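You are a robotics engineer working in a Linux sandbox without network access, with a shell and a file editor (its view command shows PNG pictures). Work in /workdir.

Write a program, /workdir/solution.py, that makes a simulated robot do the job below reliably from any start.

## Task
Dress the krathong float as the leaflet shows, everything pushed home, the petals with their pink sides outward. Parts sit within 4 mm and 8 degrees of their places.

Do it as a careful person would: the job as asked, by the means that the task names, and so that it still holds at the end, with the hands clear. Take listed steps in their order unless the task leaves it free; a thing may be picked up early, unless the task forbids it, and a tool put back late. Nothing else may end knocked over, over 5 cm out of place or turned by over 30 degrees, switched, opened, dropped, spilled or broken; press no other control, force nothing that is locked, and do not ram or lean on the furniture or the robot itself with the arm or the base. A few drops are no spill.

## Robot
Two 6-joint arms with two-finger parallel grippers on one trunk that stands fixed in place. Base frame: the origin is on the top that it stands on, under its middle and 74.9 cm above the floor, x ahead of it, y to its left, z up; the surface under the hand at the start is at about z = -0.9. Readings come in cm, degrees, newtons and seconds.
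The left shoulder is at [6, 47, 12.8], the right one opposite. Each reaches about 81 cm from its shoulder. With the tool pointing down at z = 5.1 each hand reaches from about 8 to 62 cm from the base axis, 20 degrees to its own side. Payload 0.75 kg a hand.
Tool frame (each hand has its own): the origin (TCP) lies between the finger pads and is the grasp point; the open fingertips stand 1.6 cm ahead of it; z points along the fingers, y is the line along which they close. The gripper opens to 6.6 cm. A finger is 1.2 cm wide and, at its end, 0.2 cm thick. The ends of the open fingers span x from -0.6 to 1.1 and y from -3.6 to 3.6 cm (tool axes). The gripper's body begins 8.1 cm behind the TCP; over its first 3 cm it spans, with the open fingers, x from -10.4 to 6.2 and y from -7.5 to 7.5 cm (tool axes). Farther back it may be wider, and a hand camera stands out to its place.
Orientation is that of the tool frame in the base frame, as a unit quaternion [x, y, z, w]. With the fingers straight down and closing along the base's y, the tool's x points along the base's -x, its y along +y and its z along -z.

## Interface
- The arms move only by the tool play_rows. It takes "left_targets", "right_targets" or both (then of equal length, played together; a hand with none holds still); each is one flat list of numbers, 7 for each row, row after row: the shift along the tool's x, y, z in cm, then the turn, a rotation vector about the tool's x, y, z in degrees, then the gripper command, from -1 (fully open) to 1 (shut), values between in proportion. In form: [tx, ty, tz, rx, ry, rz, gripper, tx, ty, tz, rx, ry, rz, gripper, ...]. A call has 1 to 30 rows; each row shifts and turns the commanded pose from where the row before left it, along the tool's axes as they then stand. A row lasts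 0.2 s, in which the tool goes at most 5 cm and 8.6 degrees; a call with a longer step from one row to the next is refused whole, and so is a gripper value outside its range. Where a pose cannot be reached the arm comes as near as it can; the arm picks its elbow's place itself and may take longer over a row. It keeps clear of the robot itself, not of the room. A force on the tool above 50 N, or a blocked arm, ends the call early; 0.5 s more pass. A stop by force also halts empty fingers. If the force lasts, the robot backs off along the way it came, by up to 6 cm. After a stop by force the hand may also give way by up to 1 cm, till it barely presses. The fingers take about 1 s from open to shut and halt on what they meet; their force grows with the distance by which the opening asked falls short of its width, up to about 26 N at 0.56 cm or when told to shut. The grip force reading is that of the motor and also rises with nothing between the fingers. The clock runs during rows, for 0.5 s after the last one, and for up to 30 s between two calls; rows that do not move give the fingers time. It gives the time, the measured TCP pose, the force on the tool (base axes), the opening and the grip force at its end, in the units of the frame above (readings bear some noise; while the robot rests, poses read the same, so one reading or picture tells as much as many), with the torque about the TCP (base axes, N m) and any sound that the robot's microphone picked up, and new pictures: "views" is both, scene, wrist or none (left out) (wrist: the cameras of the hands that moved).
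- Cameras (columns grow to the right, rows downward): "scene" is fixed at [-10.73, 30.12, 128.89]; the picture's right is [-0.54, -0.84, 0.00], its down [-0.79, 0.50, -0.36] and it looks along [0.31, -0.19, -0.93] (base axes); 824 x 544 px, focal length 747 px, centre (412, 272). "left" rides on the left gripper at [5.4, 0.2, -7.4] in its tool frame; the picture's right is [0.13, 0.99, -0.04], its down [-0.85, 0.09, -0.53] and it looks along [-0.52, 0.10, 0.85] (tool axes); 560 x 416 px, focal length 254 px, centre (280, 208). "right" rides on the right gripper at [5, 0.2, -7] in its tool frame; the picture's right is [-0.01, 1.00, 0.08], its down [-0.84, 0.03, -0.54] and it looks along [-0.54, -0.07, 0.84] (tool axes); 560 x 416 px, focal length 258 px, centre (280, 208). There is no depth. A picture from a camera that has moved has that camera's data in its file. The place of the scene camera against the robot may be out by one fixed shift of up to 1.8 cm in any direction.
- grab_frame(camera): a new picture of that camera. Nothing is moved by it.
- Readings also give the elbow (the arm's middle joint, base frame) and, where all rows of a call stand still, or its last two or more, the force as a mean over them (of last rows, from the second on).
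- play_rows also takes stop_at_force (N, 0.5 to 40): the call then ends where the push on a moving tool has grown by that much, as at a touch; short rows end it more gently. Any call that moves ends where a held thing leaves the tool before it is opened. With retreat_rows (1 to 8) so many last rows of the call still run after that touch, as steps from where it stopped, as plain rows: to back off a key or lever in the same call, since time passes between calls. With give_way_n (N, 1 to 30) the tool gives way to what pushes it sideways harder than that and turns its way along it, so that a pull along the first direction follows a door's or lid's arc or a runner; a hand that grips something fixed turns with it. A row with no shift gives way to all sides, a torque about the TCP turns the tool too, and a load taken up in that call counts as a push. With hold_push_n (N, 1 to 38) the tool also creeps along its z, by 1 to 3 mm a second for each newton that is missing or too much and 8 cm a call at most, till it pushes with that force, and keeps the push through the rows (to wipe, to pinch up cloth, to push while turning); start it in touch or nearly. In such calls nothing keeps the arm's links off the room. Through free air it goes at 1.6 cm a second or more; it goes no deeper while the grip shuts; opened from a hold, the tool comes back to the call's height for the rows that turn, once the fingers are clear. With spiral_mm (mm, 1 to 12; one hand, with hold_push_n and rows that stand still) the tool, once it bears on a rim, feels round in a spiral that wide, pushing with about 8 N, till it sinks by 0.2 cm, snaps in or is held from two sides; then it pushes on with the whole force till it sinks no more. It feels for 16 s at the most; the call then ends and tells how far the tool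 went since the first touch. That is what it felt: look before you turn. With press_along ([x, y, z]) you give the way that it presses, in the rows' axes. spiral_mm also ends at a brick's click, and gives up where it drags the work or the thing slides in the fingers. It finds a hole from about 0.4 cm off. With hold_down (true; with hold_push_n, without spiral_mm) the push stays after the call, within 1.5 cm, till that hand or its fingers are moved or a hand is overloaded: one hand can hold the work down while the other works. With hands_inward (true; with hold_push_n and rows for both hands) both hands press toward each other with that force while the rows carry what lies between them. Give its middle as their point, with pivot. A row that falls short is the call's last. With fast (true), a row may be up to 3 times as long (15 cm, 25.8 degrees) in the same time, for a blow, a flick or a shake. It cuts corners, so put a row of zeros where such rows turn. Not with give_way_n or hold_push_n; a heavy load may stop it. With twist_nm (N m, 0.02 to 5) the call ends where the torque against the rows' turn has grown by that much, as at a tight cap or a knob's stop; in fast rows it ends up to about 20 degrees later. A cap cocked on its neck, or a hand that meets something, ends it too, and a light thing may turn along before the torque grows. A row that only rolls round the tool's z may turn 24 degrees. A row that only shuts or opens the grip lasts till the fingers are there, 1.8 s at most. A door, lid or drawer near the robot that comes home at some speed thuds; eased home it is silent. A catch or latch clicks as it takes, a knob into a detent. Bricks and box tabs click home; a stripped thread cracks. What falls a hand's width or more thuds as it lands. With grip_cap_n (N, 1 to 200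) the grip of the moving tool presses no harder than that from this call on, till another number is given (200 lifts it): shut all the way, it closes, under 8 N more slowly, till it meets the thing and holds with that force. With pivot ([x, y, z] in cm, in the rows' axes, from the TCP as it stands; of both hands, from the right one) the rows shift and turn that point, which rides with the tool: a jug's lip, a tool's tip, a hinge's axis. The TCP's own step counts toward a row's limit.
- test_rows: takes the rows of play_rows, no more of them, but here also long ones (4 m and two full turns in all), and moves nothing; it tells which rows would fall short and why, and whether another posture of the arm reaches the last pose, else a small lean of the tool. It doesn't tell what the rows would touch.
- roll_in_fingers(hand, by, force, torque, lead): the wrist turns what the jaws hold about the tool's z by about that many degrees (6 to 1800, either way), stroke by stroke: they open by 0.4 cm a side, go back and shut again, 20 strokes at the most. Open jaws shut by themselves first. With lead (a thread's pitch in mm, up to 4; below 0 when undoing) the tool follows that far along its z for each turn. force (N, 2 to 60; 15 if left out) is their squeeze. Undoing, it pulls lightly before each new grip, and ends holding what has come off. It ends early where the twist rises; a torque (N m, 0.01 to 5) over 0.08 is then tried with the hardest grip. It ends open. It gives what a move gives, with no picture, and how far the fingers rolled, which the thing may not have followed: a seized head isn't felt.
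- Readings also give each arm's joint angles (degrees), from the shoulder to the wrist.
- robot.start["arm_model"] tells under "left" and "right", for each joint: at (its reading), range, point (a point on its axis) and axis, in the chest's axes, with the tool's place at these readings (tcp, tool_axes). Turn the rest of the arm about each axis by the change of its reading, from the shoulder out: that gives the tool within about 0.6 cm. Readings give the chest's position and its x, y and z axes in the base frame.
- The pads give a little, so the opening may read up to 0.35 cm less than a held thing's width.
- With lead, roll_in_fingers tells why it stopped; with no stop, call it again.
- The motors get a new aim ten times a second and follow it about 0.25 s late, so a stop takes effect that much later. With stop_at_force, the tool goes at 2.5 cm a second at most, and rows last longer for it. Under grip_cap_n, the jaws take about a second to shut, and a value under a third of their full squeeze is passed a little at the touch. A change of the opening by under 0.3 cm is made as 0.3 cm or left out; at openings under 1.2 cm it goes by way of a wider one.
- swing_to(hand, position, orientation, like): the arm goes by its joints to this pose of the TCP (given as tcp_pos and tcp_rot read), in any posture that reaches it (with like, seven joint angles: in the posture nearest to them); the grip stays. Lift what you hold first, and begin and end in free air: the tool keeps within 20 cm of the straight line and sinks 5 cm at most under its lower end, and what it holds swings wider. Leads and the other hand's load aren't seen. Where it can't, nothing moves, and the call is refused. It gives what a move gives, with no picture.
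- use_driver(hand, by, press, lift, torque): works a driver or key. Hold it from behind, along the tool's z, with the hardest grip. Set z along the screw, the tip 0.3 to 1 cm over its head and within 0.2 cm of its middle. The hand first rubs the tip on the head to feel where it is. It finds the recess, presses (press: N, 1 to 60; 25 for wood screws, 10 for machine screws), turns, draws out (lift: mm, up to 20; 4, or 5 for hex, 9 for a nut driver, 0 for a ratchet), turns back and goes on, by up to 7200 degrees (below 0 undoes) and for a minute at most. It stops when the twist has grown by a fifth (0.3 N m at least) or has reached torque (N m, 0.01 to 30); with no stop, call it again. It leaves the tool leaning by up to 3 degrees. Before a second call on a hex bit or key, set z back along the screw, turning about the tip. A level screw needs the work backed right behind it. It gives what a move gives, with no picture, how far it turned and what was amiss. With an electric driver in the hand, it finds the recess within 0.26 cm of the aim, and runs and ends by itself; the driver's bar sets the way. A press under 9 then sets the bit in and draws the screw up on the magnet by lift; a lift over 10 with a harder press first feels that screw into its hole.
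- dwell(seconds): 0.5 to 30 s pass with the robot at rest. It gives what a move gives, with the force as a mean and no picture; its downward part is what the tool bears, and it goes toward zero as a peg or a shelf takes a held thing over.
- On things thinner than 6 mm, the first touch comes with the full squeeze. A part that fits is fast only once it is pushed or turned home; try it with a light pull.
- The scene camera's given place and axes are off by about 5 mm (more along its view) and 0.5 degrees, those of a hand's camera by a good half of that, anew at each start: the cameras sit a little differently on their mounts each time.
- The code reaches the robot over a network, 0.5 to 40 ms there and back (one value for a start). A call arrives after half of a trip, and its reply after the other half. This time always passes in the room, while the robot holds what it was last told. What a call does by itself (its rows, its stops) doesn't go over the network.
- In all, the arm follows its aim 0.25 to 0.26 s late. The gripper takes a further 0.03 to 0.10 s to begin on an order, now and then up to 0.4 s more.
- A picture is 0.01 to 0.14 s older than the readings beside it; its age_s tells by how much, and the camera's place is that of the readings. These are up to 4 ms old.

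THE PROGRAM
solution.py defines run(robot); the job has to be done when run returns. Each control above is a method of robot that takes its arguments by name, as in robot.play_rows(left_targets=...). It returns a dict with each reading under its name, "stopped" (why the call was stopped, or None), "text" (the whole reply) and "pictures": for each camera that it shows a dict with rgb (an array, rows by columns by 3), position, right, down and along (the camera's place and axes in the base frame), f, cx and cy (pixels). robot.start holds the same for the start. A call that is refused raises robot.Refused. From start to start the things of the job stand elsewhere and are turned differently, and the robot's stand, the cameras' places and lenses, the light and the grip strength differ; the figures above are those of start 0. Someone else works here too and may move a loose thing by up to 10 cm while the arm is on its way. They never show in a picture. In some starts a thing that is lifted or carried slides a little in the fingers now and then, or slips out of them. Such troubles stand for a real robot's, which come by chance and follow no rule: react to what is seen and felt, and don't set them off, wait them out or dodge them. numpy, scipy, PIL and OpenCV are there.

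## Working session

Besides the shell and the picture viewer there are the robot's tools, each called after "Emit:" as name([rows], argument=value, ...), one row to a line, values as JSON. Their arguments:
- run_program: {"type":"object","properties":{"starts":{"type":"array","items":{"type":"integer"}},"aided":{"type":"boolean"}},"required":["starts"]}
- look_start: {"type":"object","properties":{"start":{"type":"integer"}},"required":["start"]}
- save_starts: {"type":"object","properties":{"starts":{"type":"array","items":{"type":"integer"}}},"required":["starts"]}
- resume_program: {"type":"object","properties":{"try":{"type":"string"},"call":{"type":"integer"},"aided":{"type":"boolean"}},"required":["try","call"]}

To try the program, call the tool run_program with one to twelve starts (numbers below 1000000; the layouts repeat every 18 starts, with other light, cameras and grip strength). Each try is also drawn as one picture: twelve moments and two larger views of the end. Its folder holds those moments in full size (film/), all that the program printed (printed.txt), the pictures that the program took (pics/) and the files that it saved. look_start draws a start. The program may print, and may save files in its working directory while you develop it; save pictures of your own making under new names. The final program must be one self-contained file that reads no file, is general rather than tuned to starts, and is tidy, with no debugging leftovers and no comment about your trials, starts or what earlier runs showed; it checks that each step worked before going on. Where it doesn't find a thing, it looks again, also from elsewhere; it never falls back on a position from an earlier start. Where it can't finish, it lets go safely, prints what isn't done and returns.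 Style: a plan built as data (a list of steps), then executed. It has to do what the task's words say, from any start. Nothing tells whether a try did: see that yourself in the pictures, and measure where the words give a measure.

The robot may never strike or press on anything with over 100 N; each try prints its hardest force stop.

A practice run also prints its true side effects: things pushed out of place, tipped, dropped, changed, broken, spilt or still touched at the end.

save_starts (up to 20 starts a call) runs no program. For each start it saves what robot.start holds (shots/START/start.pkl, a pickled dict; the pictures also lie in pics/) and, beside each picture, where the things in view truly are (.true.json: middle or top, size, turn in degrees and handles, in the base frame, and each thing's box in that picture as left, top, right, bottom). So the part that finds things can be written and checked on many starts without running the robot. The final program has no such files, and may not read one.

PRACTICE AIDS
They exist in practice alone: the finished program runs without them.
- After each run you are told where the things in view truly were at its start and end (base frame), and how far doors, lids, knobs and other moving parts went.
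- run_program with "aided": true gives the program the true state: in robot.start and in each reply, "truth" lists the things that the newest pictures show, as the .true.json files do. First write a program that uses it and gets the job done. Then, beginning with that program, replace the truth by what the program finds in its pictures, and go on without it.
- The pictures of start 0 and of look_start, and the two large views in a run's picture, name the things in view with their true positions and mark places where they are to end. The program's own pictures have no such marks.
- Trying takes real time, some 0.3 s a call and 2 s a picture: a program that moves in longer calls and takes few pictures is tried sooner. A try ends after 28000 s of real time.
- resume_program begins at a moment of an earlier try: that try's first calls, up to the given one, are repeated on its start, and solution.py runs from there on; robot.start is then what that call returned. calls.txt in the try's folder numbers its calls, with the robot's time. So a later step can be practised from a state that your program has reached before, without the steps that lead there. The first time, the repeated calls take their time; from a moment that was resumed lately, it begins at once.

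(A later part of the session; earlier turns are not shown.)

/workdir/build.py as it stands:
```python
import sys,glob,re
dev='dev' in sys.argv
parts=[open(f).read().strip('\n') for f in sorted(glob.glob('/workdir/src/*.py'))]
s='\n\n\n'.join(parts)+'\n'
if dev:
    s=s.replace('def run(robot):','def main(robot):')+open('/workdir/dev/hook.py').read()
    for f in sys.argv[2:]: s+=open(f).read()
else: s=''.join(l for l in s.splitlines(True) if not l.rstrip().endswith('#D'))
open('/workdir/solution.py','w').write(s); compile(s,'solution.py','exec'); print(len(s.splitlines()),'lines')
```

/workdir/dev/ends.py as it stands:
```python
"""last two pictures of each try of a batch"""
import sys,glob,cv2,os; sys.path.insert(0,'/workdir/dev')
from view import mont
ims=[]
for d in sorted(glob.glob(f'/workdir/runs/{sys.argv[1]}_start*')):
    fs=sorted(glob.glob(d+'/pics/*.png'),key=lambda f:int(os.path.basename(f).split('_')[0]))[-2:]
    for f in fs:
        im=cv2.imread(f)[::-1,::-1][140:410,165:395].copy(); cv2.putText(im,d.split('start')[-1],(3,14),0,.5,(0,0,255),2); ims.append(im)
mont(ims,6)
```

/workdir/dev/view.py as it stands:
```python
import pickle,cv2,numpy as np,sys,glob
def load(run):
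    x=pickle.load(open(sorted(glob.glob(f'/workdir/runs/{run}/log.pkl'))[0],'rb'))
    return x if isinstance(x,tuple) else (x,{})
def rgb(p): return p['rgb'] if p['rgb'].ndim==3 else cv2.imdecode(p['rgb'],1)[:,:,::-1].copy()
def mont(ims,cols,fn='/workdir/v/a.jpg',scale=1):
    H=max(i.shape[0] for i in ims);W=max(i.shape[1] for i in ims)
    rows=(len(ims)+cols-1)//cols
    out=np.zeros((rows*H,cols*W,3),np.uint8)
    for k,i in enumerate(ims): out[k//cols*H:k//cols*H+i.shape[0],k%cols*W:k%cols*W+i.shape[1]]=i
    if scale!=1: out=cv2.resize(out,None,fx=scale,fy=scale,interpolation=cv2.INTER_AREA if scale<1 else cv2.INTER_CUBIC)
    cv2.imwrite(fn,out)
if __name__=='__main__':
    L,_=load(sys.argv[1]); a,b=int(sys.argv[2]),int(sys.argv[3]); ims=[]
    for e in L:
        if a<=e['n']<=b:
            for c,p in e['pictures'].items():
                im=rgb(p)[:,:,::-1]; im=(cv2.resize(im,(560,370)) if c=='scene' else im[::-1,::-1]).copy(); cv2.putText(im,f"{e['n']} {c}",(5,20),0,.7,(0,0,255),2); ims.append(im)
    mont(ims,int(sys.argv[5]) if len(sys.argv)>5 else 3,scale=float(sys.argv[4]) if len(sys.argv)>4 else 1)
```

Emit:
run_program(starts=[413695,1054,3055,3070,1027,4006,3084,4003,4016,1047,3076,1007])

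```text
start 413695: the program ran to its end; ended at 1768 s after 1223 calls; force stops 0; side effects: none; picture: runs/045_start413695/film.png
truly, at the start (base frame, cm): banana trunk float middle [37.0, 0.0, 1.6], turned -85.0 degrees; marigold middle [25.4, -18.5, 2.7], turned -32.0 degrees; marigold middle [25.5, -25.4, 2.7], turned 52.0 degrees; marigold middle [25.5, -32.3, 2.7], turned -103.0 degrees; marigold middle [31.9, -21.6, 2.7], turned -51.0 degrees; marigold middle [32.0, -29.0, 2.7], turned -31.0 degrees; folded leaf petal middle [22.0, 36.0, 5.0], turned -88.0 degrees; folded leaf petal middle [22.4, 25.8, 5.0], turned -88.0 degrees; folded leaf petal middle [29.0, 36.3, 5.0], turned -88.0 degrees; folded leaf petal middle [29.5, 26.1, 5.0], turned -88.0 degrees; folded leaf petal middle [36.0, 36.6, 5.0], turned -88.0 degrees; folded leaf petal middle [36.5, 26.4, 5.0], turned -88.0 degrees; folded leaf petal middle [43.1, 36.9, 5.0], turned -87.0 degrees; folded leaf petal middle [43.5, 26.7, 5.0], turned -88.0 degrees; yellow candle middle [38.8, -25.2, 5.1], turned 127.0 degrees; incense stick middle [45.5, -17.8, 8.1], turned -89.0 degrees
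truly, at the end (base frame, cm): banana trunk float middle [37.0, -0.4, 1.6], turned -84.0 degrees; marigold middle [38.0, 4.3, 4.0], turned -71.0 degrees; marigold middle [41.8, 0.1, 4.0], turned 17.0 degrees; marigold middle [32.8, 2.0, 4.0], turned -135.0 degrees; marigold middle [38.9, -4.8, 4.0], turned -1.0 degrees; marigold middle [33.4, -3.6, 4.0], turned -46.0 degrees; folded leaf petal middle [41.8, 5.6, 6.3], turned 140.0 degrees; folded leaf petal middle [45.3, 0.5, 6.3], turned 97.0 degrees; folded leaf petal middle [31.1, 4.5, 6.3], turned -129.0 degrees; folded leaf petal middle [37.8, -8.6, 6.3], turned 6.0 degrees; folded leaf petal middle [36.2, 7.8, 6.3], turned -174.0 degrees; folded leaf petal middle [28.7, -1.2, 6.3], turned -84.0 degrees; folded leaf petal middle [42.9, -5.2, 6.3], turned 51.0 degrees; folded leaf petal middle [32.2, -6.3, 6.3], turned -39.0 degrees; yellow candle middle [37.0, -0.4, 6.4], turned -167.0 degrees; incense stick middle [36.1, -2.1, 9.4], turned -73.0 degrees
The krathong is dressed.

start 1054: the program ran to its end; ended at 1814 s after 1232 calls; force stops 0; side effects: none; picture: runs/045_start1054/film.png
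truly, at the start (base frame, cm): banana trunk float middle [33.3, -5.7, 1.9], turned -85.0 degrees; marigold middle [25.2, -35.0, 3.1], turned -122.0 degrees; marigold middle [25.9, -42.2, 3.1], turned -11.0 degrees; marigold middle [31.6, -30.6, 3.1], turned -71.0 degrees; marigold middle [32.3, -38.2, 3.1], turned -98.0 degrees; folded leaf petal middle [15.0, 23.2, 5.5], turned -72.0 degrees; folded leaf petal middle [18.2, 13.1, 5.5], turned -72.0 degrees; folded leaf petal middle [22.0, 25.5, 5.5], turned -72.0 degrees; folded leaf petal middle [25.2, 15.4, 5.5], turned -72.0 degrees; folded leaf petal middle [29.0, 27.7, 5.5], turned -72.0 degrees; folded leaf petal middle [32.2, 17.6, 5.5], turned -72.0 degrees; folded leaf petal middle [35.9, 29.9, 5.5], turned -72.0 degrees; folded leaf petal middle [39.1, 19.8, 5.5], turned -72.0 degrees; yellow candle middle [39.1, -33.8, 5.6], turned -60.0 degrees; incense stick middle [45.6, -25.2, 8.7], turned -85.0 degrees; incense stick middle [46.3, -32.9, 8.7], turned -85.0 degrees
truly, at the end (base frame, cm): banana trunk float middle [33.6, -6.0, 1.9], turned -84.0 degrees; marigold middle [29.3, -3.5, 4.5], turned -25.0 degrees; marigold middle [34.7, -1.1, 4.5], turned -157.0 degrees; marigold middle [29.9, -9.4, 4.5], turned 83.0 degrees; marigold middle [35.7, -10.6, 4.5], turned -22.0 degrees; marigold middle [38.6, -5.5, 4.5], turned -110.0 degrees; folded leaf petal middle [27.4, -1.0, 6.8], turned -129.0 degrees; folded leaf petal middle [28.6, -12.2, 6.8], turned -39.0 degrees; folded leaf petal middle [32.7, 2.7, 6.8], turned -174.0 degrees; folded leaf petal middle [25.0, -6.9, 6.8], turned -84.0 degrees; folded leaf petal middle [34.5, -14.7, 6.8], turned 6.0 degrees; folded leaf petal middle [39.8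, -11.1, 6.8], turned 51.0 degrees; folded leaf petal middle [42.3, -5.2, 6.8], turned 96.0 degrees; folded leaf petal middle [38.7, 0.2, 6.8], turned 140.0 degrees; yellow candle middle [33.6, -6.0, 7.0], turned -25.0 degrees; incense stick middle [32.6, -8.1, 10.1], turned -58.0 degrees
The krathong is dressed.

start 3055: the program ran to its end; ended at 1715 s after 1173 calls; force stops 0; side effects: none; picture: runs/045_start3055/film.png
truly, at the start (base frame, cm): banana trunk float middle [39.8, -2.3, 1.3], turned -88.0 degrees; marigold middle [28.2, -23.3, 2.5], turned -176.0 degrees; marigold middle [28.7, -30.3, 2.5], turned 28.0 degrees; marigold middle [29.2, -37.3, 2.5], turned -177.0 degrees; marigold middle [34.9, -26.1, 2.5], turned 103.0 degrees; marigold middle [35.5, -33.5, 2.5], turned 131.0 degrees; folded leaf petal middle [21.7, 33.2, 4.7], turned -89.0 degrees; folded leaf petal middle [22.0, 22.9, 4.7], turned -89.0 degrees; folded leaf petal middle [28.8, 33.3, 4.7], turned -89.0 degrees; folded leaf petal middle [29.1, 23.1, 4.7], turned -89.0 degrees; folded leaf petal middle [35.9, 33.5, 4.7], turned -89.0 degrees; folded leaf petal middle [36.2, 23.2, 4.7], turned -89.0 degrees; folded leaf petal middle [43.0, 33.7, 4.7], turned -88.0 degrees; folded leaf petal middle [43.3, 23.4, 4.7], turned -89.0 degrees; yellow candle middle [42.2, -29.3, 4.9], turned -155.0 degrees; incense stick middle [48.6, -21.5, 7.9], turned -86.0 degrees
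truly, at the end (base frame, cm): banana trunk float middle [39.8, -2.2, 1.3], turned -89.0 degrees; marigold middle [35.9, -5.1, 3.8], turned 160.0 degrees; marigold middle [41.2, 2.5, 3.8], turned 9.0 degrees; marigold middle [44.6, -2.1, 3.8], turned 168.0 degrees; marigold middle [35.8, 0.7, 3.8], turned 143.0 degrees; marigold middle [41.3, -6.8, 3.8], turned 118.0 degrees; folded leaf petal middle [45.2, 3.4, 6.1], turned 135.0 degrees; folded leaf petal middle [45.3, -7.6, 6.1], turned 45.0 degrees; folded leaf petal middle [34.2, 3.2, 6.1], turned -134.0 degrees; folded leaf petal middle [39.9, -10.5, 6.1], turned 1.0 degrees; folded leaf petal middle [34.4, -7.7, 6.1], turned -44.0 degrees; folded leaf petal middle [31.4, -2.3, 6.1], turned -89.0 degrees; folded leaf petal middle [39.7, 6.2, 6.1], turned -179.0 degrees; folded leaf petal middle [48.2, -2.1, 6.1], turned 91.0 degrees; yellow candle middle [39.8, -2.2, 6.2], turned -106.0 degrees; incense stick middle [38.6, -4.3, 9.2], turned -64.0 degrees
The krathong is dressed.

start 3070: the program ran to its end; ended at 1705 s after 1114 calls; force stops 0; side effects: none; picture: runs/045_start3070/film.png
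truly, at the start (base frame, cm): banana trunk float middle [33.3, -5.7, 1.9], turned -85.0 degrees; marigold middle [24.6, -27.8, 3.1], turned -82.0 degrees; marigold middle [25.2, -35.0, 3.1], turned -122.0 degrees; marigold middle [31.6, -30.6, 3.1], turned -71.0 degrees; marigold middle [32.3, -38.2, 3.1], turned -98.0 degrees; folded leaf petal middle [15.0, 23.2, 5.5], turned -72.0 degrees; folded leaf petal middle [18.3, 13.1, 5.5], turned -72.0 degrees; folded leaf petal middle [22.0, 25.5, 5.5], turned -72.0 degrees; folded leaf petal middle [25.2, 15.4, 5.5], turned -72.0 degrees; folded leaf petal middle [29.0, 27.7, 5.5], turned -72.0 degrees; folded leaf petal middle [32.2, 17.6, 5.5], turned -72.0 degrees; folded leaf petal middle [35.9, 29.9, 5.5], turned -72.0 degrees; folded leaf petal middle [39.2, 19.8, 5.5], turned -72.0 degrees; yellow candle middle [39.1, -33.8, 5.6], turned -60.0 degrees; incense stick middle [45.6, -25.2, 8.7], turned -85.0 degrees; incense stick middle [46.3, -32.9, 8.7], turned -85.0 degrees
truly, at the end (base frame, cm): banana trunk float middle [33.2, -5.9, 1.9], turned -85.0 degrees; marigold middle [28.9, -3.3, 4.5], turned -26.0 degrees; marigold middle [34.3, -1.0, 4.5], turned -155.0 degrees; marigold middle [29.3, -9.1, 4.5], turned 74.0 degrees; marigold middle [35.1, -10.6, 4.5], turned -12.0 degrees; marigold middle [38.1, -5.5, 4.5], turned -105.0 degrees; folded leaf petal middle [32.5, 2.8, 6.8], turned -175.0 degrees; folded leaf petal middle [28.0, -12.0, 6.8], turned -41.0 degrees; folded leaf petal middle [24.5, -6.6, 6.8], turned -85.0 degrees; folded leaf petal middle [33.9, -14.5, 6.8], turned 5.0 degrees; folded leaf petal middle [39.3, -11.1, 6.8], turned 50.0 degrees; folded leaf petal middle [27.1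, -0.7, 6.8], turned -130.0 degrees; folded leaf petal middle [41.8, -5.2, 6.8], turned 95.0 degrees; folded leaf petal middle [38.3, 0.2, 6.8], turned 140.0 degrees; yellow candle middle [33.1, -5.9, 7.0], turned 14.0 degrees; incense stick middle [32.2, -7.7, 10.1], turned -57.0 degrees
The krathong is dressed.

start 1027: the program ran to its end; ended at 1663 s after 1165 calls; force stops 0; side effects: none; picture: runs/045_start1027/film.png
truly, at the start (base frame, cm): banana trunk float middle [37.0, 0.0, 1.6], turned -85.0 degrees; marigold middle [25.4, -18.5, 2.7], turned -32.0 degrees; marigold middle [25.5, -25.4, 2.7], turned 52.0 degrees; marigold middle [31.9, -21.6, 2.7], turned -51.0 degrees; marigold middle [32.0, -29.0, 2.7], turned -31.0 degrees; folded leaf petal middle [22.0, 36.0, 5.0], turned -88.0 degrees; folded leaf petal middle [22.4, 25.8, 5.0], turned -88.0 degrees; folded leaf petal middle [29.0, 36.3, 5.0], turned -88.0 degrees; folded leaf petal middle [29.5, 26.1, 5.0], turned -88.0 degrees; folded leaf petal middle [36.0, 36.6, 5.0], turned -88.0 degrees; folded leaf petal middle [36.5, 26.4, 5.0], turned -88.0 degrees; folded leaf petal middle [43.1, 36.9, 5.0], turned -87.0 degrees; folded leaf petal middle [43.5, 26.7, 5.0], turned -88.0 degrees; yellow candle middle [38.8, -25.2, 5.1], turned 127.0 degrees; incense stick middle [45.5, -17.8, 8.1], turned -89.0 degrees; incense stick middle [45.6, -25.2, 8.1], turned -89.0 degrees
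truly, at the end (base frame, cm): banana trunk float middle [37.2, -0.2, 1.6], turned -84.0 degrees; marigold middle [38.2, 4.5, 4.0], turned -73.0 degrees; marigold middle [42.0, 0.3, 4.0], turned 17.0 degrees; marigold middle [33.0, 2.2, 4.0], turned -137.0 degrees; marigold middle [39.1, -4.6, 4.0], turned -2.0 degrees; marigold middle [33.7, -3.4, 4.0], turned -47.0 degrees; folded leaf petal middle [45.5, 0.6, 6.3], turned 96.0 degrees; folded leaf petal middle [31.3, 4.6, 6.3], turned -130.0 degrees; folded leaf petal middle [29.0, -1.1, 6.3], turned -84.0 degrees; folded leaf petal middle [38.0, -8.5, 6.3], turned 6.0 degrees; folded leaf petal middle [36.4, 8.0, 6.3], turned -175.0 degrees; folded leaf petal middle [32.4, -6.1, 6.3], turned -39.0 degrees; folded leaf petal middle [42.1, 5.7, 6.3], turned 141.0 degrees; folded leaf petal middle [43.2, -5.0, 6.3], turned 51.0 degrees; yellow candle middle [37.2, -0.2, 6.4], turned -168.0 degrees; incense stick middle [36.5, -1.9, 9.4], turned -66.0 degrees
The krathong is dressed.

start 4006: the program ran to its end; ended at 1802 s after 1105 calls; force stops 0; side effects: none; picture: runs/045_start4006/film.png
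truly, at the start (base frame, cm): banana trunk float middle [33.3, -5.7, 1.9], turned -85.0 degrees; marigold middle [24.6, -27.8, 3.1], turned -82.0 degrees; marigold middle [25.2, -35.0, 3.1], turned -122.0 degrees; marigold middle [25.9, -42.2, 3.1], turned -11.0 degrees; marigold middle [31.6, -30.6, 3.1], turned -71.0 degrees; marigold middle [32.3, -38.2, 3.1], turned -98.0 degrees; folded leaf petal middle [15.0, 23.2, 5.5], turned -72.0 degrees; folded leaf petal middle [18.3, 13.1, 5.5], turned -72.0 degrees; folded leaf petal middle [22.0, 25.5, 5.5], turned -72.0 degrees; folded leaf petal middle [25.2, 15.4, 5.5], turned -72.0 degrees; folded leaf petal middle [29.0, 27.7, 5.5], turned -72.0 degrees; folded leaf petal middle [32.2, 17.6, 5.5], turned -72.0 degrees; folded leaf petal middle [35.9, 29.9, 5.5], turned -72.0 degrees; folded leaf petal middle [39.1, 19.8, 5.5], turned -72.0 degrees; yellow candle middle [39.1, -33.8, 5.6], turned -60.0 degrees; incense stick middle [45.6, -25.6, 8.7], turned -85.0 degrees
truly, at the end (base frame, cm): banana trunk float middle [33.1, -5.6, 1.9], turned -86.0 degrees; marigold middle [28.9, -3.0, 4.5], turned -26.0 degrees; marigold middle [34.3, -0.8, 4.5], turned -157.0 degrees; marigold middle [29.3, -8.8, 4.5], turned 74.0 degrees; marigold middle [35.0, -10.2, 4.5], turned -17.0 degrees; marigold middle [38.1, -5.3, 4.5], turned -105.0 degrees; folded leaf petal middle [32.5, 3.1, 6.8], turned -176.0 degrees; folded leaf petal middle [28.0, -11.6, 6.8], turned -41.0 degrees; folded leaf petal middle [27.1, -0.4, 6.8], turned -130.0 degrees; folded leaf petal middle [33.8, -14.3, 6.8], turned 4.0 degrees; folded leaf petal middle [41.8, -5.0, 6.8], turned 94.0 degrees; folded leaf petal middle [39.2,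 -10.8, 6.8], turned 49.0 degrees; folded leaf petal middle [38.3, 0.5, 6.8], turned 138.0 degrees; folded leaf petal middle [24.5, -6.2, 6.8], turned -86.0 degrees; yellow candle middle [33.1, -5.6, 7.0], turned -25.0 degrees; incense stick middle [32.2, -7.8, 10.1], turned -60.0 degrees
The krathong is dressed.

start 3084: the program ran to its end; ended at 1565 s after 1052 calls; force stops 0; side effects: none; picture: runs/045_start3084/film.png
truly, at the start (base frame, cm): banana trunk float middle [39.2, -3.1, 1.6], turned -88.0 degrees; marigold middle [28.7, -27.2, 2.9], turned -121.0 degrees; marigold middle [30.0, -34.5, 2.9], turned 77.0 degrees; marigold middle [31.3, -41.7, 2.9], turned -32.0 degrees; marigold middle [36.1, -29.4, 2.9], turned -33.0 degrees; marigold middle [37.5, -37.1, 2.9], turned 38.0 degrees; folded leaf petal middle [20.0, 31.6, 5.3], turned -85.0 degrees; folded leaf petal middle [21.1, 20.9, 5.3], turned -85.0 degrees; folded leaf petal middle [27.5, 32.3, 5.3], turned -85.0 degrees; folded leaf petal middle [28.5, 21.5, 5.3], turned -85.0 degrees; folded leaf petal middle [34.9, 33.0, 5.3], turned -85.0 degrees; folded leaf petal middle [35.9, 22.2, 5.3], turned -85.0 degrees; folded leaf petal middle [42.3, 33.7, 5.3], turned -85.0 degrees; folded leaf petal middle [43.4, 22.9, 5.3], turned -85.0 degrees; yellow candle middle [44.0, -31.9, 5.4], turned -128.0 degrees; incense stick middle [50.1, -23.1, 8.6], turned -80.0 degrees
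truly, at the end (base frame, cm): banana trunk float middle [39.5, -2.4, 1.6], turned -88.0 degrees; marigold middle [40.9, 2.5, 4.3], turned -69.0 degrees; marigold middle [35.3, 0.4, 4.3], turned 128.0 degrees; marigold middle [44.6, -2.3, 4.3], turned 45.0 degrees; marigold middle [41.3, -7.2, 4.3], turned 26.0 degrees; marigold middle [35.5, -5.6, 4.3], turned 38.0 degrees; folded leaf petal middle [48.2, -2.1, 6.6], turned 90.0 degrees; folded leaf petal middle [39.9, -11.2, 6.6], turned 2.0 degrees; folded leaf petal middle [33.5, 3.1, 6.6], turned -133.0 degrees; folded leaf petal middle [45.5, -8.0, 6.6], turned 47.0 degrees; folded leaf petal middle [45.0, 3.6, 6.6], turned 137.0 degrees; folded leaf petal middle [30.7, -2.8, 6.6], turned -88.0 degrees; folded leaf petal middle [39.1, 6.4, 6.6], turned -177.0 degrees; folded leaf petal middle [33.9, -8.4, 6.6], turned -43.0 degrees; yellow candle middle [39.5, -2.4, 6.8], turned -98.0 degrees; incense stick middle [38.7, -4.2, 9.9], turned -50.0 degrees
The krathong is dressed.

start 4003: the program ran to its end; ended at 1660 s after 1121 calls; force stops 0; side effects: none; picture: runs/045_start4003/film.png
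truly, at the start (base frame, cm): banana trunk float middle [36.4, -2.1, 1.6], turned -90.0 degrees; marigold middle [24.2, -22.3, 2.8], turned 28.0 degrees; marigold middle [24.5, -29.6, 2.8], turned -129.0 degrees; marigold middle [24.8, -36.8, 2.8], turned 86.0 degrees; marigold middle [31.1, -25.4, 2.8], turned -118.0 degrees; marigold middle [31.5, -33.1, 2.8], turned -150.0 degrees; folded leaf petal middle [20.2, 36.0, 5.2], turned -97.0 degrees; folded leaf petal middle [19.0, 25.4, 5.2], turned -97.0 degrees; folded leaf petal middle [27.5, 35.2, 5.2], turned -97.0 degrees; folded leaf petal middle [26.3, 24.6, 5.2], turned -97.0 degrees; folded leaf petal middle [34.9, 34.3, 5.2], turned -97.0 degrees; folded leaf petal middle [33.6, 23.7, 5.2], turned -97.0 degrees; folded leaf petal middle [42.2, 33.5, 5.2], turned -96.0 degrees; folded leaf petal middle [41.0, 22.9, 5.2], turned -97.0 degrees; yellow candle middle [38.6, -28.9, 5.3], turned 81.0 degrees; incense stick middle [45.6, -21.0, 8.5], turned -87.0 degrees
truly, at the end (base frame, cm): banana trunk float middle [36.1, -2.2, 1.6], turned -90.0 degrees; marigold middle [37.6, -7.0, 4.2], turned -15.0 degrees; marigold middle [32.0, 0.8, 4.2], turned -171.0 degrees; marigold middle [32.0, -5.1, 4.2], turned 55.0 degrees; marigold middle [37.7, 2.6, 4.2], turned -62.0 degrees; marigold middle [41.1, -2.2, 4.2], turned -87.0 degrees; folded leaf petal middle [41.8, 3.5, 6.5], turned 135.0 degrees; folded leaf petal middle [36.1, 6.6, 6.5], turned 180.0 degrees; folded leaf petal middle [30.4, -7.8, 6.5], turned -45.0 degrees; folded leaf petal middle [41.7, -7.9, 6.5], turned 45.0 degrees; folded leaf petal middle [30.4, 3.6, 6.5], turned -136.0 degrees; folded leaf petal middle [36.0, -10.9, 6.5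], turned -1.0 degrees; folded leaf petal middle [44.9, -2.3, 6.5], turned 90.0 degrees; folded leaf petal middle [27.3, -2.1, 6.5], turned -90.0 degrees; yellow candle middle [36.1, -2.2, 6.7], turned 130.0 degrees; incense stick middle [35.2, -4.3, 9.8], turned -67.0 degrees
The krathong is dressed.

start 4016: the program ran to its end; ended at 1541 s after 992 calls; force stops 0; side effects: none; picture: runs/045_start4016/film.png
truly, at the start (base frame, cm): banana trunk float middle [34.3, -2.3, 1.4], turned -93.0 degrees; marigold middle [22.1, -21.1, 2.5], turned -130.0 degrees; marigold middle [22.6, -28.2, 2.5], turned 128.0 degrees; marigold middle [28.9, -23.9, 2.5], turned -105.0 degrees; folded leaf petal middle [17.0, 32.4, 4.8], turned -85.0 degrees; folded leaf petal middle [17.9, 22.1, 4.8], turned -85.0 degrees; folded leaf petal middle [24.1, 33.0, 4.8], turned -85.0 degrees; folded leaf petal middle [25.0, 22.7, 4.8], turned -85.0 degrees; folded leaf petal middle [31.3, 33.7, 4.8], turned -85.0 degrees; folded leaf petal middle [32.2, 23.3, 4.8], turned -85.0 degrees; folded leaf petal middle [38.4, 34.3, 4.8], turned -85.0 degrees; folded leaf petal middle [39.3, 24.0, 4.8], turned -85.0 degrees; yellow candle middle [36.2, -27.2, 5.0], turned -89.0 degrees; incense stick middle [42.8, -19.2, 8.0], turned -86.0 degrees; incense stick middle [43.2, -26.7, 8.0], turned -86.0 degrees; incense stick middle [44.0, -34.1, 8.0], turned -86.0 degrees
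truly, at the end (base frame, cm): banana trunk float middle [34.2, -2.2, 1.4], turned -92.0 degrees; marigold middle [30.4, 0.8, 3.9], turned 177.0 degrees; marigold middle [39.1, -2.5, 3.9], turned 136.0 degrees; marigold middle [35.5, -6.9, 3.9], turned 10.0 degrees; marigold middle [35.9, 2.4, 3.9], turned -47.0 degrees; marigold middle [30.1, -4.9, 3.9], turned -158.0 degrees; folded leaf petal middle [34.5, 6.3, 6.2], turned 178.0 degrees; folded leaf petal middle [28.9, 3.6, 6.2], turned -137.0 degrees; folded leaf petal middle [40.1, 3.1, 6.2], turned 132.0 degrees; folded leaf petal middle [33.9, -10.6, 6.2], turned -3.0 degrees; folded leaf petal middle [28.4, -7.5, 6.2], turned -47.0 degrees; folded leaf petal middle [39.5, -8.0, 6.2], turned 42.0 degrees; folded leaf petal middle [42.7, -2.5, 6.2], turned 88.0 degrees; folded leaf petal middle [25.8, -1.9, 6.2], turned -92.0 degrees; yellow candle middle [34.2, -2.2, 6.3], turned -42.0 degrees; incense stick middle [32.8, -4.1, 9.3], turned -60.0 degrees
The krathong is dressed.

start 1047: the program ran to its end; ended at 1704 s after 1209 calls; force stops 0; side effects: none; picture: runs/045_start1047/film.png
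truly, at the start (base frame, cm): banana trunk float middle [38.6, -3.0, 1.0], turned -74.0 degrees; marigold middle [27.9, -23.8, 2.2], turned 112.0 degrees; marigold middle [28.6, -31.0, 2.2], turned 39.0 degrees; marigold middle [29.2, -38.1, 2.2], turned 9.0 degrees; marigold middle [34.9, -26.5, 2.2], turned 85.0 degrees; marigold middle [35.6, -34.2, 2.2], turned 71.0 degrees; folded leaf petal middle [20.7, 32.0, 4.5], turned -89.0 degrees; folded leaf petal middle [20.8, 21.5, 4.5], turned -89.0 degrees; folded leaf petal middle [28.0, 32.1, 4.5], turned -89.0 degrees; folded leaf petal middle [28.1, 21.6, 4.5], turned -89.0 degrees; folded leaf petal middle [35.3, 32.3, 4.5], turned -89.0 degrees; folded leaf petal middle [35.4, 21.7, 4.5], turned -89.0 degrees; folded leaf petal middle [42.6, 32.4, 4.5], turned -89.0 degrees; folded leaf petal middle [42.7, 21.8, 4.5], turned -89.0 degrees; yellow candle middle [42.4, -29.7, 4.7], turned -79.0 degrees; incense stick middle [49.0, -21.5, 7.7], turned -85.0 degrees
truly, at the end (base frame, cm): banana trunk float middle [38.9, -3.0, 1.0], turned -74.0 degrees; marigold middle [34.2, -1.4, 3.5], turned 164.0 degrees; marigold middle [35.9, -7.0, 3.5], turned 119.0 degrees; marigold middle [41.7, -7.2, 3.5], turned 36.0 degrees; marigold middle [39.1, 2.0, 3.5], turned 144.0 degrees; marigold middle [43.7, -1.7, 3.5], turned 138.0 degrees; folded leaf petal middle [42.8, 4.0, 5.8], turned 151.0 degrees; folded leaf petal middle [35.1, -10.1, 5.8], turned -29.0 degrees; folded leaf petal middle [30.7, -5.4, 5.8], turned -74.0 degrees; folded leaf petal middle [46.0, -6.9, 5.8], turned 61.0 degrees; folded leaf petal middle [47.1, -0.7, 5.8], turned 106.0 degrees; folded leaf petal middle [31.8, 0.8, 5.8],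 turned -119.0 degrees; folded leaf petal middle [36.6, 5.2, 5.8], turned -164.0 degrees; folded leaf petal middle [41.2, -11.2, 5.8], turned 16.0 degrees; yellow candle middle [38.9, -3.0, 6.0], turned -28.0 degrees; incense stick middle [38.5, -5.4, 9.1], turned -59.0 degrees
The krathong is dressed.

start 3076: the program ran to its end; ended at 1770 s after 1225 calls; force stops 0; side effects: none; picture: runs/045_start3076/film.png
truly, at the start (base frame, cm): banana trunk float middle [40.6, -1.5, 1.9], turned -98.0 degrees; marigold middle [24.8, -18.8, 3.2], turned -109.0 degrees; marigold middle [24.2, -26.1, 3.2], turned 22.0 degrees; marigold middle [23.6, -33.4, 3.2], turned -153.0 degrees; marigold middle [31.3, -22.8, 3.2], turned -82.0 degrees; marigold middle [30.7, -30.6, 3.2], turned 134.0 degrees; folded leaf petal middle [27.5, 36.3, 5.5], turned -94.0 degrees; folded leaf petal middle [26.7, 25.6, 5.5], turned -94.0 degrees; folded leaf petal middle [34.9, 35.8, 5.5], turned -94.0 degrees; folded leaf petal middle [34.1, 25.1, 5.5], turned -94.0 degrees; folded leaf petal middle [42.3, 35.3, 5.5], turned -94.0 degrees; folded leaf petal middle [41.5, 24.6, 5.5], turned -94.0 degrees; folded leaf petal middle [49.7, 34.8, 5.5], turned -94.0 degrees; folded leaf petal middle [49.0, 24.0, 5.5], turned -94.0 degrees; yellow candle middle [38.3, -27.3, 5.7], turned 106.0 degrees; incense stick middle [46.4, -19.9, 8.8], turned -95.0 degrees
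truly, at the end (base frame, cm): banana trunk float middle [40.4, -1.9, 1.9], turned -96.0 degrees; marigold middle [42.5, 2.7, 4.5], turned -33.0 degrees; marigold middle [45.5, -2.4, 4.5], turned -25.0 degrees; marigold middle [36.0, -4.4, 4.5], turned 163.0 degrees; marigold middle [41.5, -6.9, 4.5], turned -34.0 degrees; marigold middle [36.7, 1.5, 4.5], turned 175.0 degrees; folded leaf petal middle [46.7, 3.2, 6.9], turned 127.0 degrees; folded leaf petal middle [49.2, -2.8, 6.9], turned 85.0 degrees; folded leaf petal middle [34.1, -7.0, 6.9], turned -51.0 degrees; folded leaf petal middle [39.5, -10.6, 6.9], turned -6.0 degrees; folded leaf petal middle [35.4, 4.4, 6.9], turned -141.0 degrees; folded leaf petal middle [31.7, -0.9, 6.9], turned -96.0 degrees; folded leaf petal middle [41.4, 6.9, 6.9], turned 174.0 degrees; folded leaf petal middle [45.5, -8.2, 6.9], turned 39.0 degrees; yellow candle middle [40.4, -1.9, 7.1], turned 131.0 degrees; incense stick middle [39.1, -3.9, 10.2], turned -67.0 degrees
The krathong is dressed.

start 1007: the program ran to its end; ended at 1672 s after 1140 calls; force stops 0; side effects: none; picture: runs/045_start1007/film.png
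truly, at the start (base frame, cm): banana trunk float middle [36.5, 2.1, 1.5], turned -95.0 degrees; marigold middle [20.1, -17.8, 2.7], turned 40.0 degrees; marigold middle [19.9, -24.9, 2.7], turned -58.0 degrees; marigold middle [19.6, -32.0, 2.7], turned -49.0 degrees; marigold middle [26.6, -21.4, 2.7], turned 66.0 degrees; marigold middle [26.4, -28.9, 2.7], turned 16.0 degrees; folded leaf petal middle [26.3, 38.5, 5.0], turned -98.0 degrees; folded leaf petal middle [24.7, 28.2, 5.0], turned -98.0 degrees; folded leaf petal middle [33.4, 37.4, 5.0], turned -98.0 degrees; folded leaf petal middle [31.9, 27.1, 5.0], turned -98.0 degrees; folded leaf petal middle [40.5, 36.4, 5.0], turned -98.0 degrees; folded leaf petal middle [39.0, 26.1, 5.0], turned -98.0 degrees; folded leaf petal middle [47.6, 35.3, 5.0], turned -98.0 degrees; folded leaf petal middle [46.0, 25.0, 5.0], turned -99.0 degrees; yellow candle middle [33.6, -25.4, 5.1], turned -73.0 degrees; incense stick middle [40.6, -25.5, 8.2], turned -92.0 degrees
truly, at the end (base frame, cm): banana trunk float middle [36.6, 1.9, 1.5], turned -95.0 degrees; marigold middle [32.4, -0.6, 4.0], turned -25.0 degrees; marigold middle [32.9, 5.2, 4.0], turned -114.0 degrees; marigold middle [38.5, 6.4, 4.0], turned -101.0 degrees; marigold middle [41.5, 1.5, 4.0], turned 109.0 degrees; marigold middle [37.7, -2.8, 4.0], turned -15.0 degrees; folded leaf petal middle [42.6, 7.0, 6.3], turned 130.0 degrees; folded leaf petal middle [31.6, 7.9, 6.3], turned -140.0 degrees; folded leaf petal middle [45.1, 1.2, 6.3], turned 85.0 degrees; folded leaf petal middle [35.9, -6.5, 6.3], turned -5.0 degrees; folded leaf petal middle [30.6, -3.1, 6.3], turned -50.0 degrees; folded leaf petal middle [28.2, 2.7, 6.3], turned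 -95.0 degrees; folded leaf petal middle [37.4, 10.4, 6.3], turned 175.0 degrees; folded leaf petal middle [41.6, -4.1, 6.3], turned 40.0 degrees; yellow candle middle [36.6, 1.9, 6.5], turned -53.0 degrees; incense stick middle [35.2, 0.4, 9.5], turned -73.0 degrees
The krathong is dressed.
```

```bash
cd /workdir; python build.py; diff solution.py old/clean044.py && echo clean; for d in runs/045_*; do echo "$d miss=$(grep -c MISS $d/trace.txt) sunk=$(grep -c SUNK $d/trace.txt)"; grep -E "TROUBLE|LOST|CRASH|STOP|NOTE" $d/trace.txt | cut -c1-160; done; python dev/ends.py 045
```

```text
1891 lines
clean
runs/045_start1007 miss=1 sunk=19
runs/045_start1027 miss=5 sunk=19
runs/045_start1047 miss=1 sunk=20
runs/045_start1054 miss=2 sunk=19
592 923 TROUBLE the petal gave way
runs/045_start3055 miss=2 sunk=20
runs/045_start3070 miss=2 sunk=18
460 756 TROUBLE Traceback (most recent call last):
runs/045_start3076 miss=1 sunk=21
runs/045_start3084 miss=0 sunk=19
runs/045_start4003 miss=1 sunk=19
runs/045_start4006 miss=1 sunk=19
runs/045_start4016 miss=0 sunk=19
runs/045_start413695 miss=4 sunk=19
```

View /workdir/v/a.jpg

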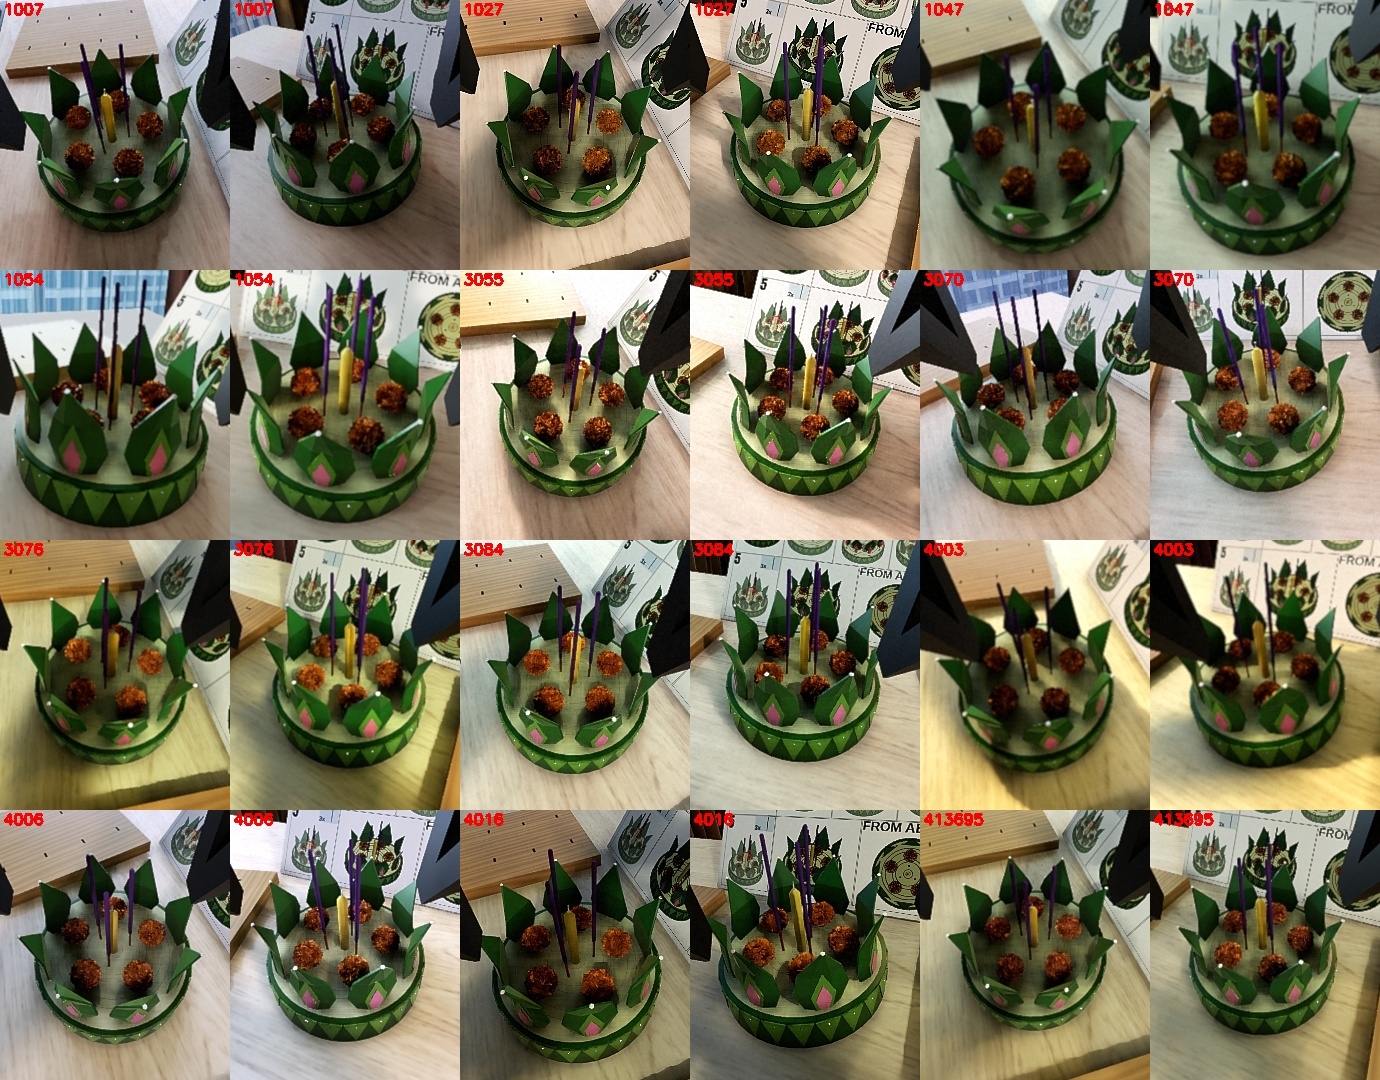

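```bash
cd /workdir && grep -B6 -A32 "TROUBLE" runs/045_start3070/trace.txt | cut -c1-170; grep -B8 -A3 "TROUBLE" runs/045_start1054/trace.txt | cut -c1-170
```

```text
457 754 ROCK 6 [ 0.61  3.53 -0.67]
458 754 creep 0 [ 0.03 -0.08 -0.45] [-5.2 -3.8 11.2] 0.76
458 754 ROCK -6 [-0.1  -1.92 -0.44]
459 755 creep -0.15 [-0.01  0.02 -0.51] [ 8.5  8.8 19.2] 0.76
460 756 creep 0 [ 0.04  0.31 -0.52] [ 7.   9.4 17.6] 0.76
460 756 ROCK 8 [ 0.23  4.69 -1.03]
460 756 TROUBLE Traceback (most recent call last):
  File "solution.py", line 1913, in main
    job.execute(job.dressing() + ending)
    ~~~~~~~~~~~^^^^^^^^^^^^^^^^^^^^^^^^^
  File "solution.py", line 1453, in execute
    getattr(self, step.action)(*step.args)
    ~~~~~~~~~~~~~~~~~~~~~~~~~~^^^^^^^^^^^^
  File "solution.py", line 1841, in insert
    home = self.push_home(arm, goal, tip)
  File "solution.py", line 1864, in push_home
    arm.rock_in(goal, tip, depth - 0.4, kind.push / 2)
    ~~~~~~~~~~~^^^^^^^^^^^^^^^^^^^^^^^^^^^^^^^^^^^^^^^
  File "solution.py", line 618, in rock_in
    self.creep(goal @ pose(point, rot([0, angle * DEG, 0])) @ pose(-point), point, 0)
    ~~~~~~~~~~^^^^^^^^^^^^^^^^^^^^^^^^^^^^^^^^^^^^^^^^^^^^^^^^^^^^^^^^^^^^^^^^^^^^^^^
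  File "solution.py", line 585, in creep
    self.play([self.aim + damped_step(J, np.r_[-gain * self.offset(goal, point)[:2], rise, turn], 6, 1)])
    ~~~~~~~~~^^^^^^^^^^^^^^^^^^^^^^^^^^^^^^^^^^^^^^^^^^^^^^^^^^^^^^^^^^^^^^^^^^^^^^^^^^^^^^^^^^^^^^^^^^^^
  File "solution.py", line 523, in play
    reply = self.robot.play_rows(views=views, **targets, **options)
  File "solution.py", line 1944, in f
    r = getattr(s.r, name)(**kw); s.n += 1; s.keep(name, kw, r)
           ~~~~~~~~~~~~^^
Refused: row 1 steps farther than a row can; nothing moved

460 756 STEP wake
462 757 STEP inspect_float
469 780 locate [33.22 -5.64  3.87] 0.0 11.84 0.66
469 780 seated candle 0 False [ 0.07 -0.27 -0.02] 5.28 0.16
585 918 creep 0.65 [ 0.11 -0.33  0.47] [-8.1 -5.6 -2.1] 0.73
586 919 creep 0.65 [ 0.13 -0.34  0.66] [-5.4 -4.  -3.7] 0.73
587 920 creep 0.65 [ 0.07 -0.28  0.99] [ 1.9  1.  -2.4] 0.73
588 920 creep 0.65 [ 0.06 -0.19  1.22] [ 5.9  4.1 -2.6] 0.73
589 921 creep 0.65 [-0.03 -0.13  1.64] [ 1.8 -0.2 -5.6] 0.73
590 922 creep 0.65 [-0.12 -0.06  2.34] [ 0.3  0.2 -5.3] 0.73
591 922 creep 0.65 [-0.02  0.    2.96] [ 0.6 -1.  -6.1] 0.73
592 923 creep 0.65 [-0.04 -0.    3.67] [ 1.3  0.4 -5. ] 0.73
592 923 TROUBLE the petal gave way
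592 923 STEP wake
594 925 STEP inspect_float
601 948 locate [33.2  -5.67  3.75] 0.0 7.72 0.5
```

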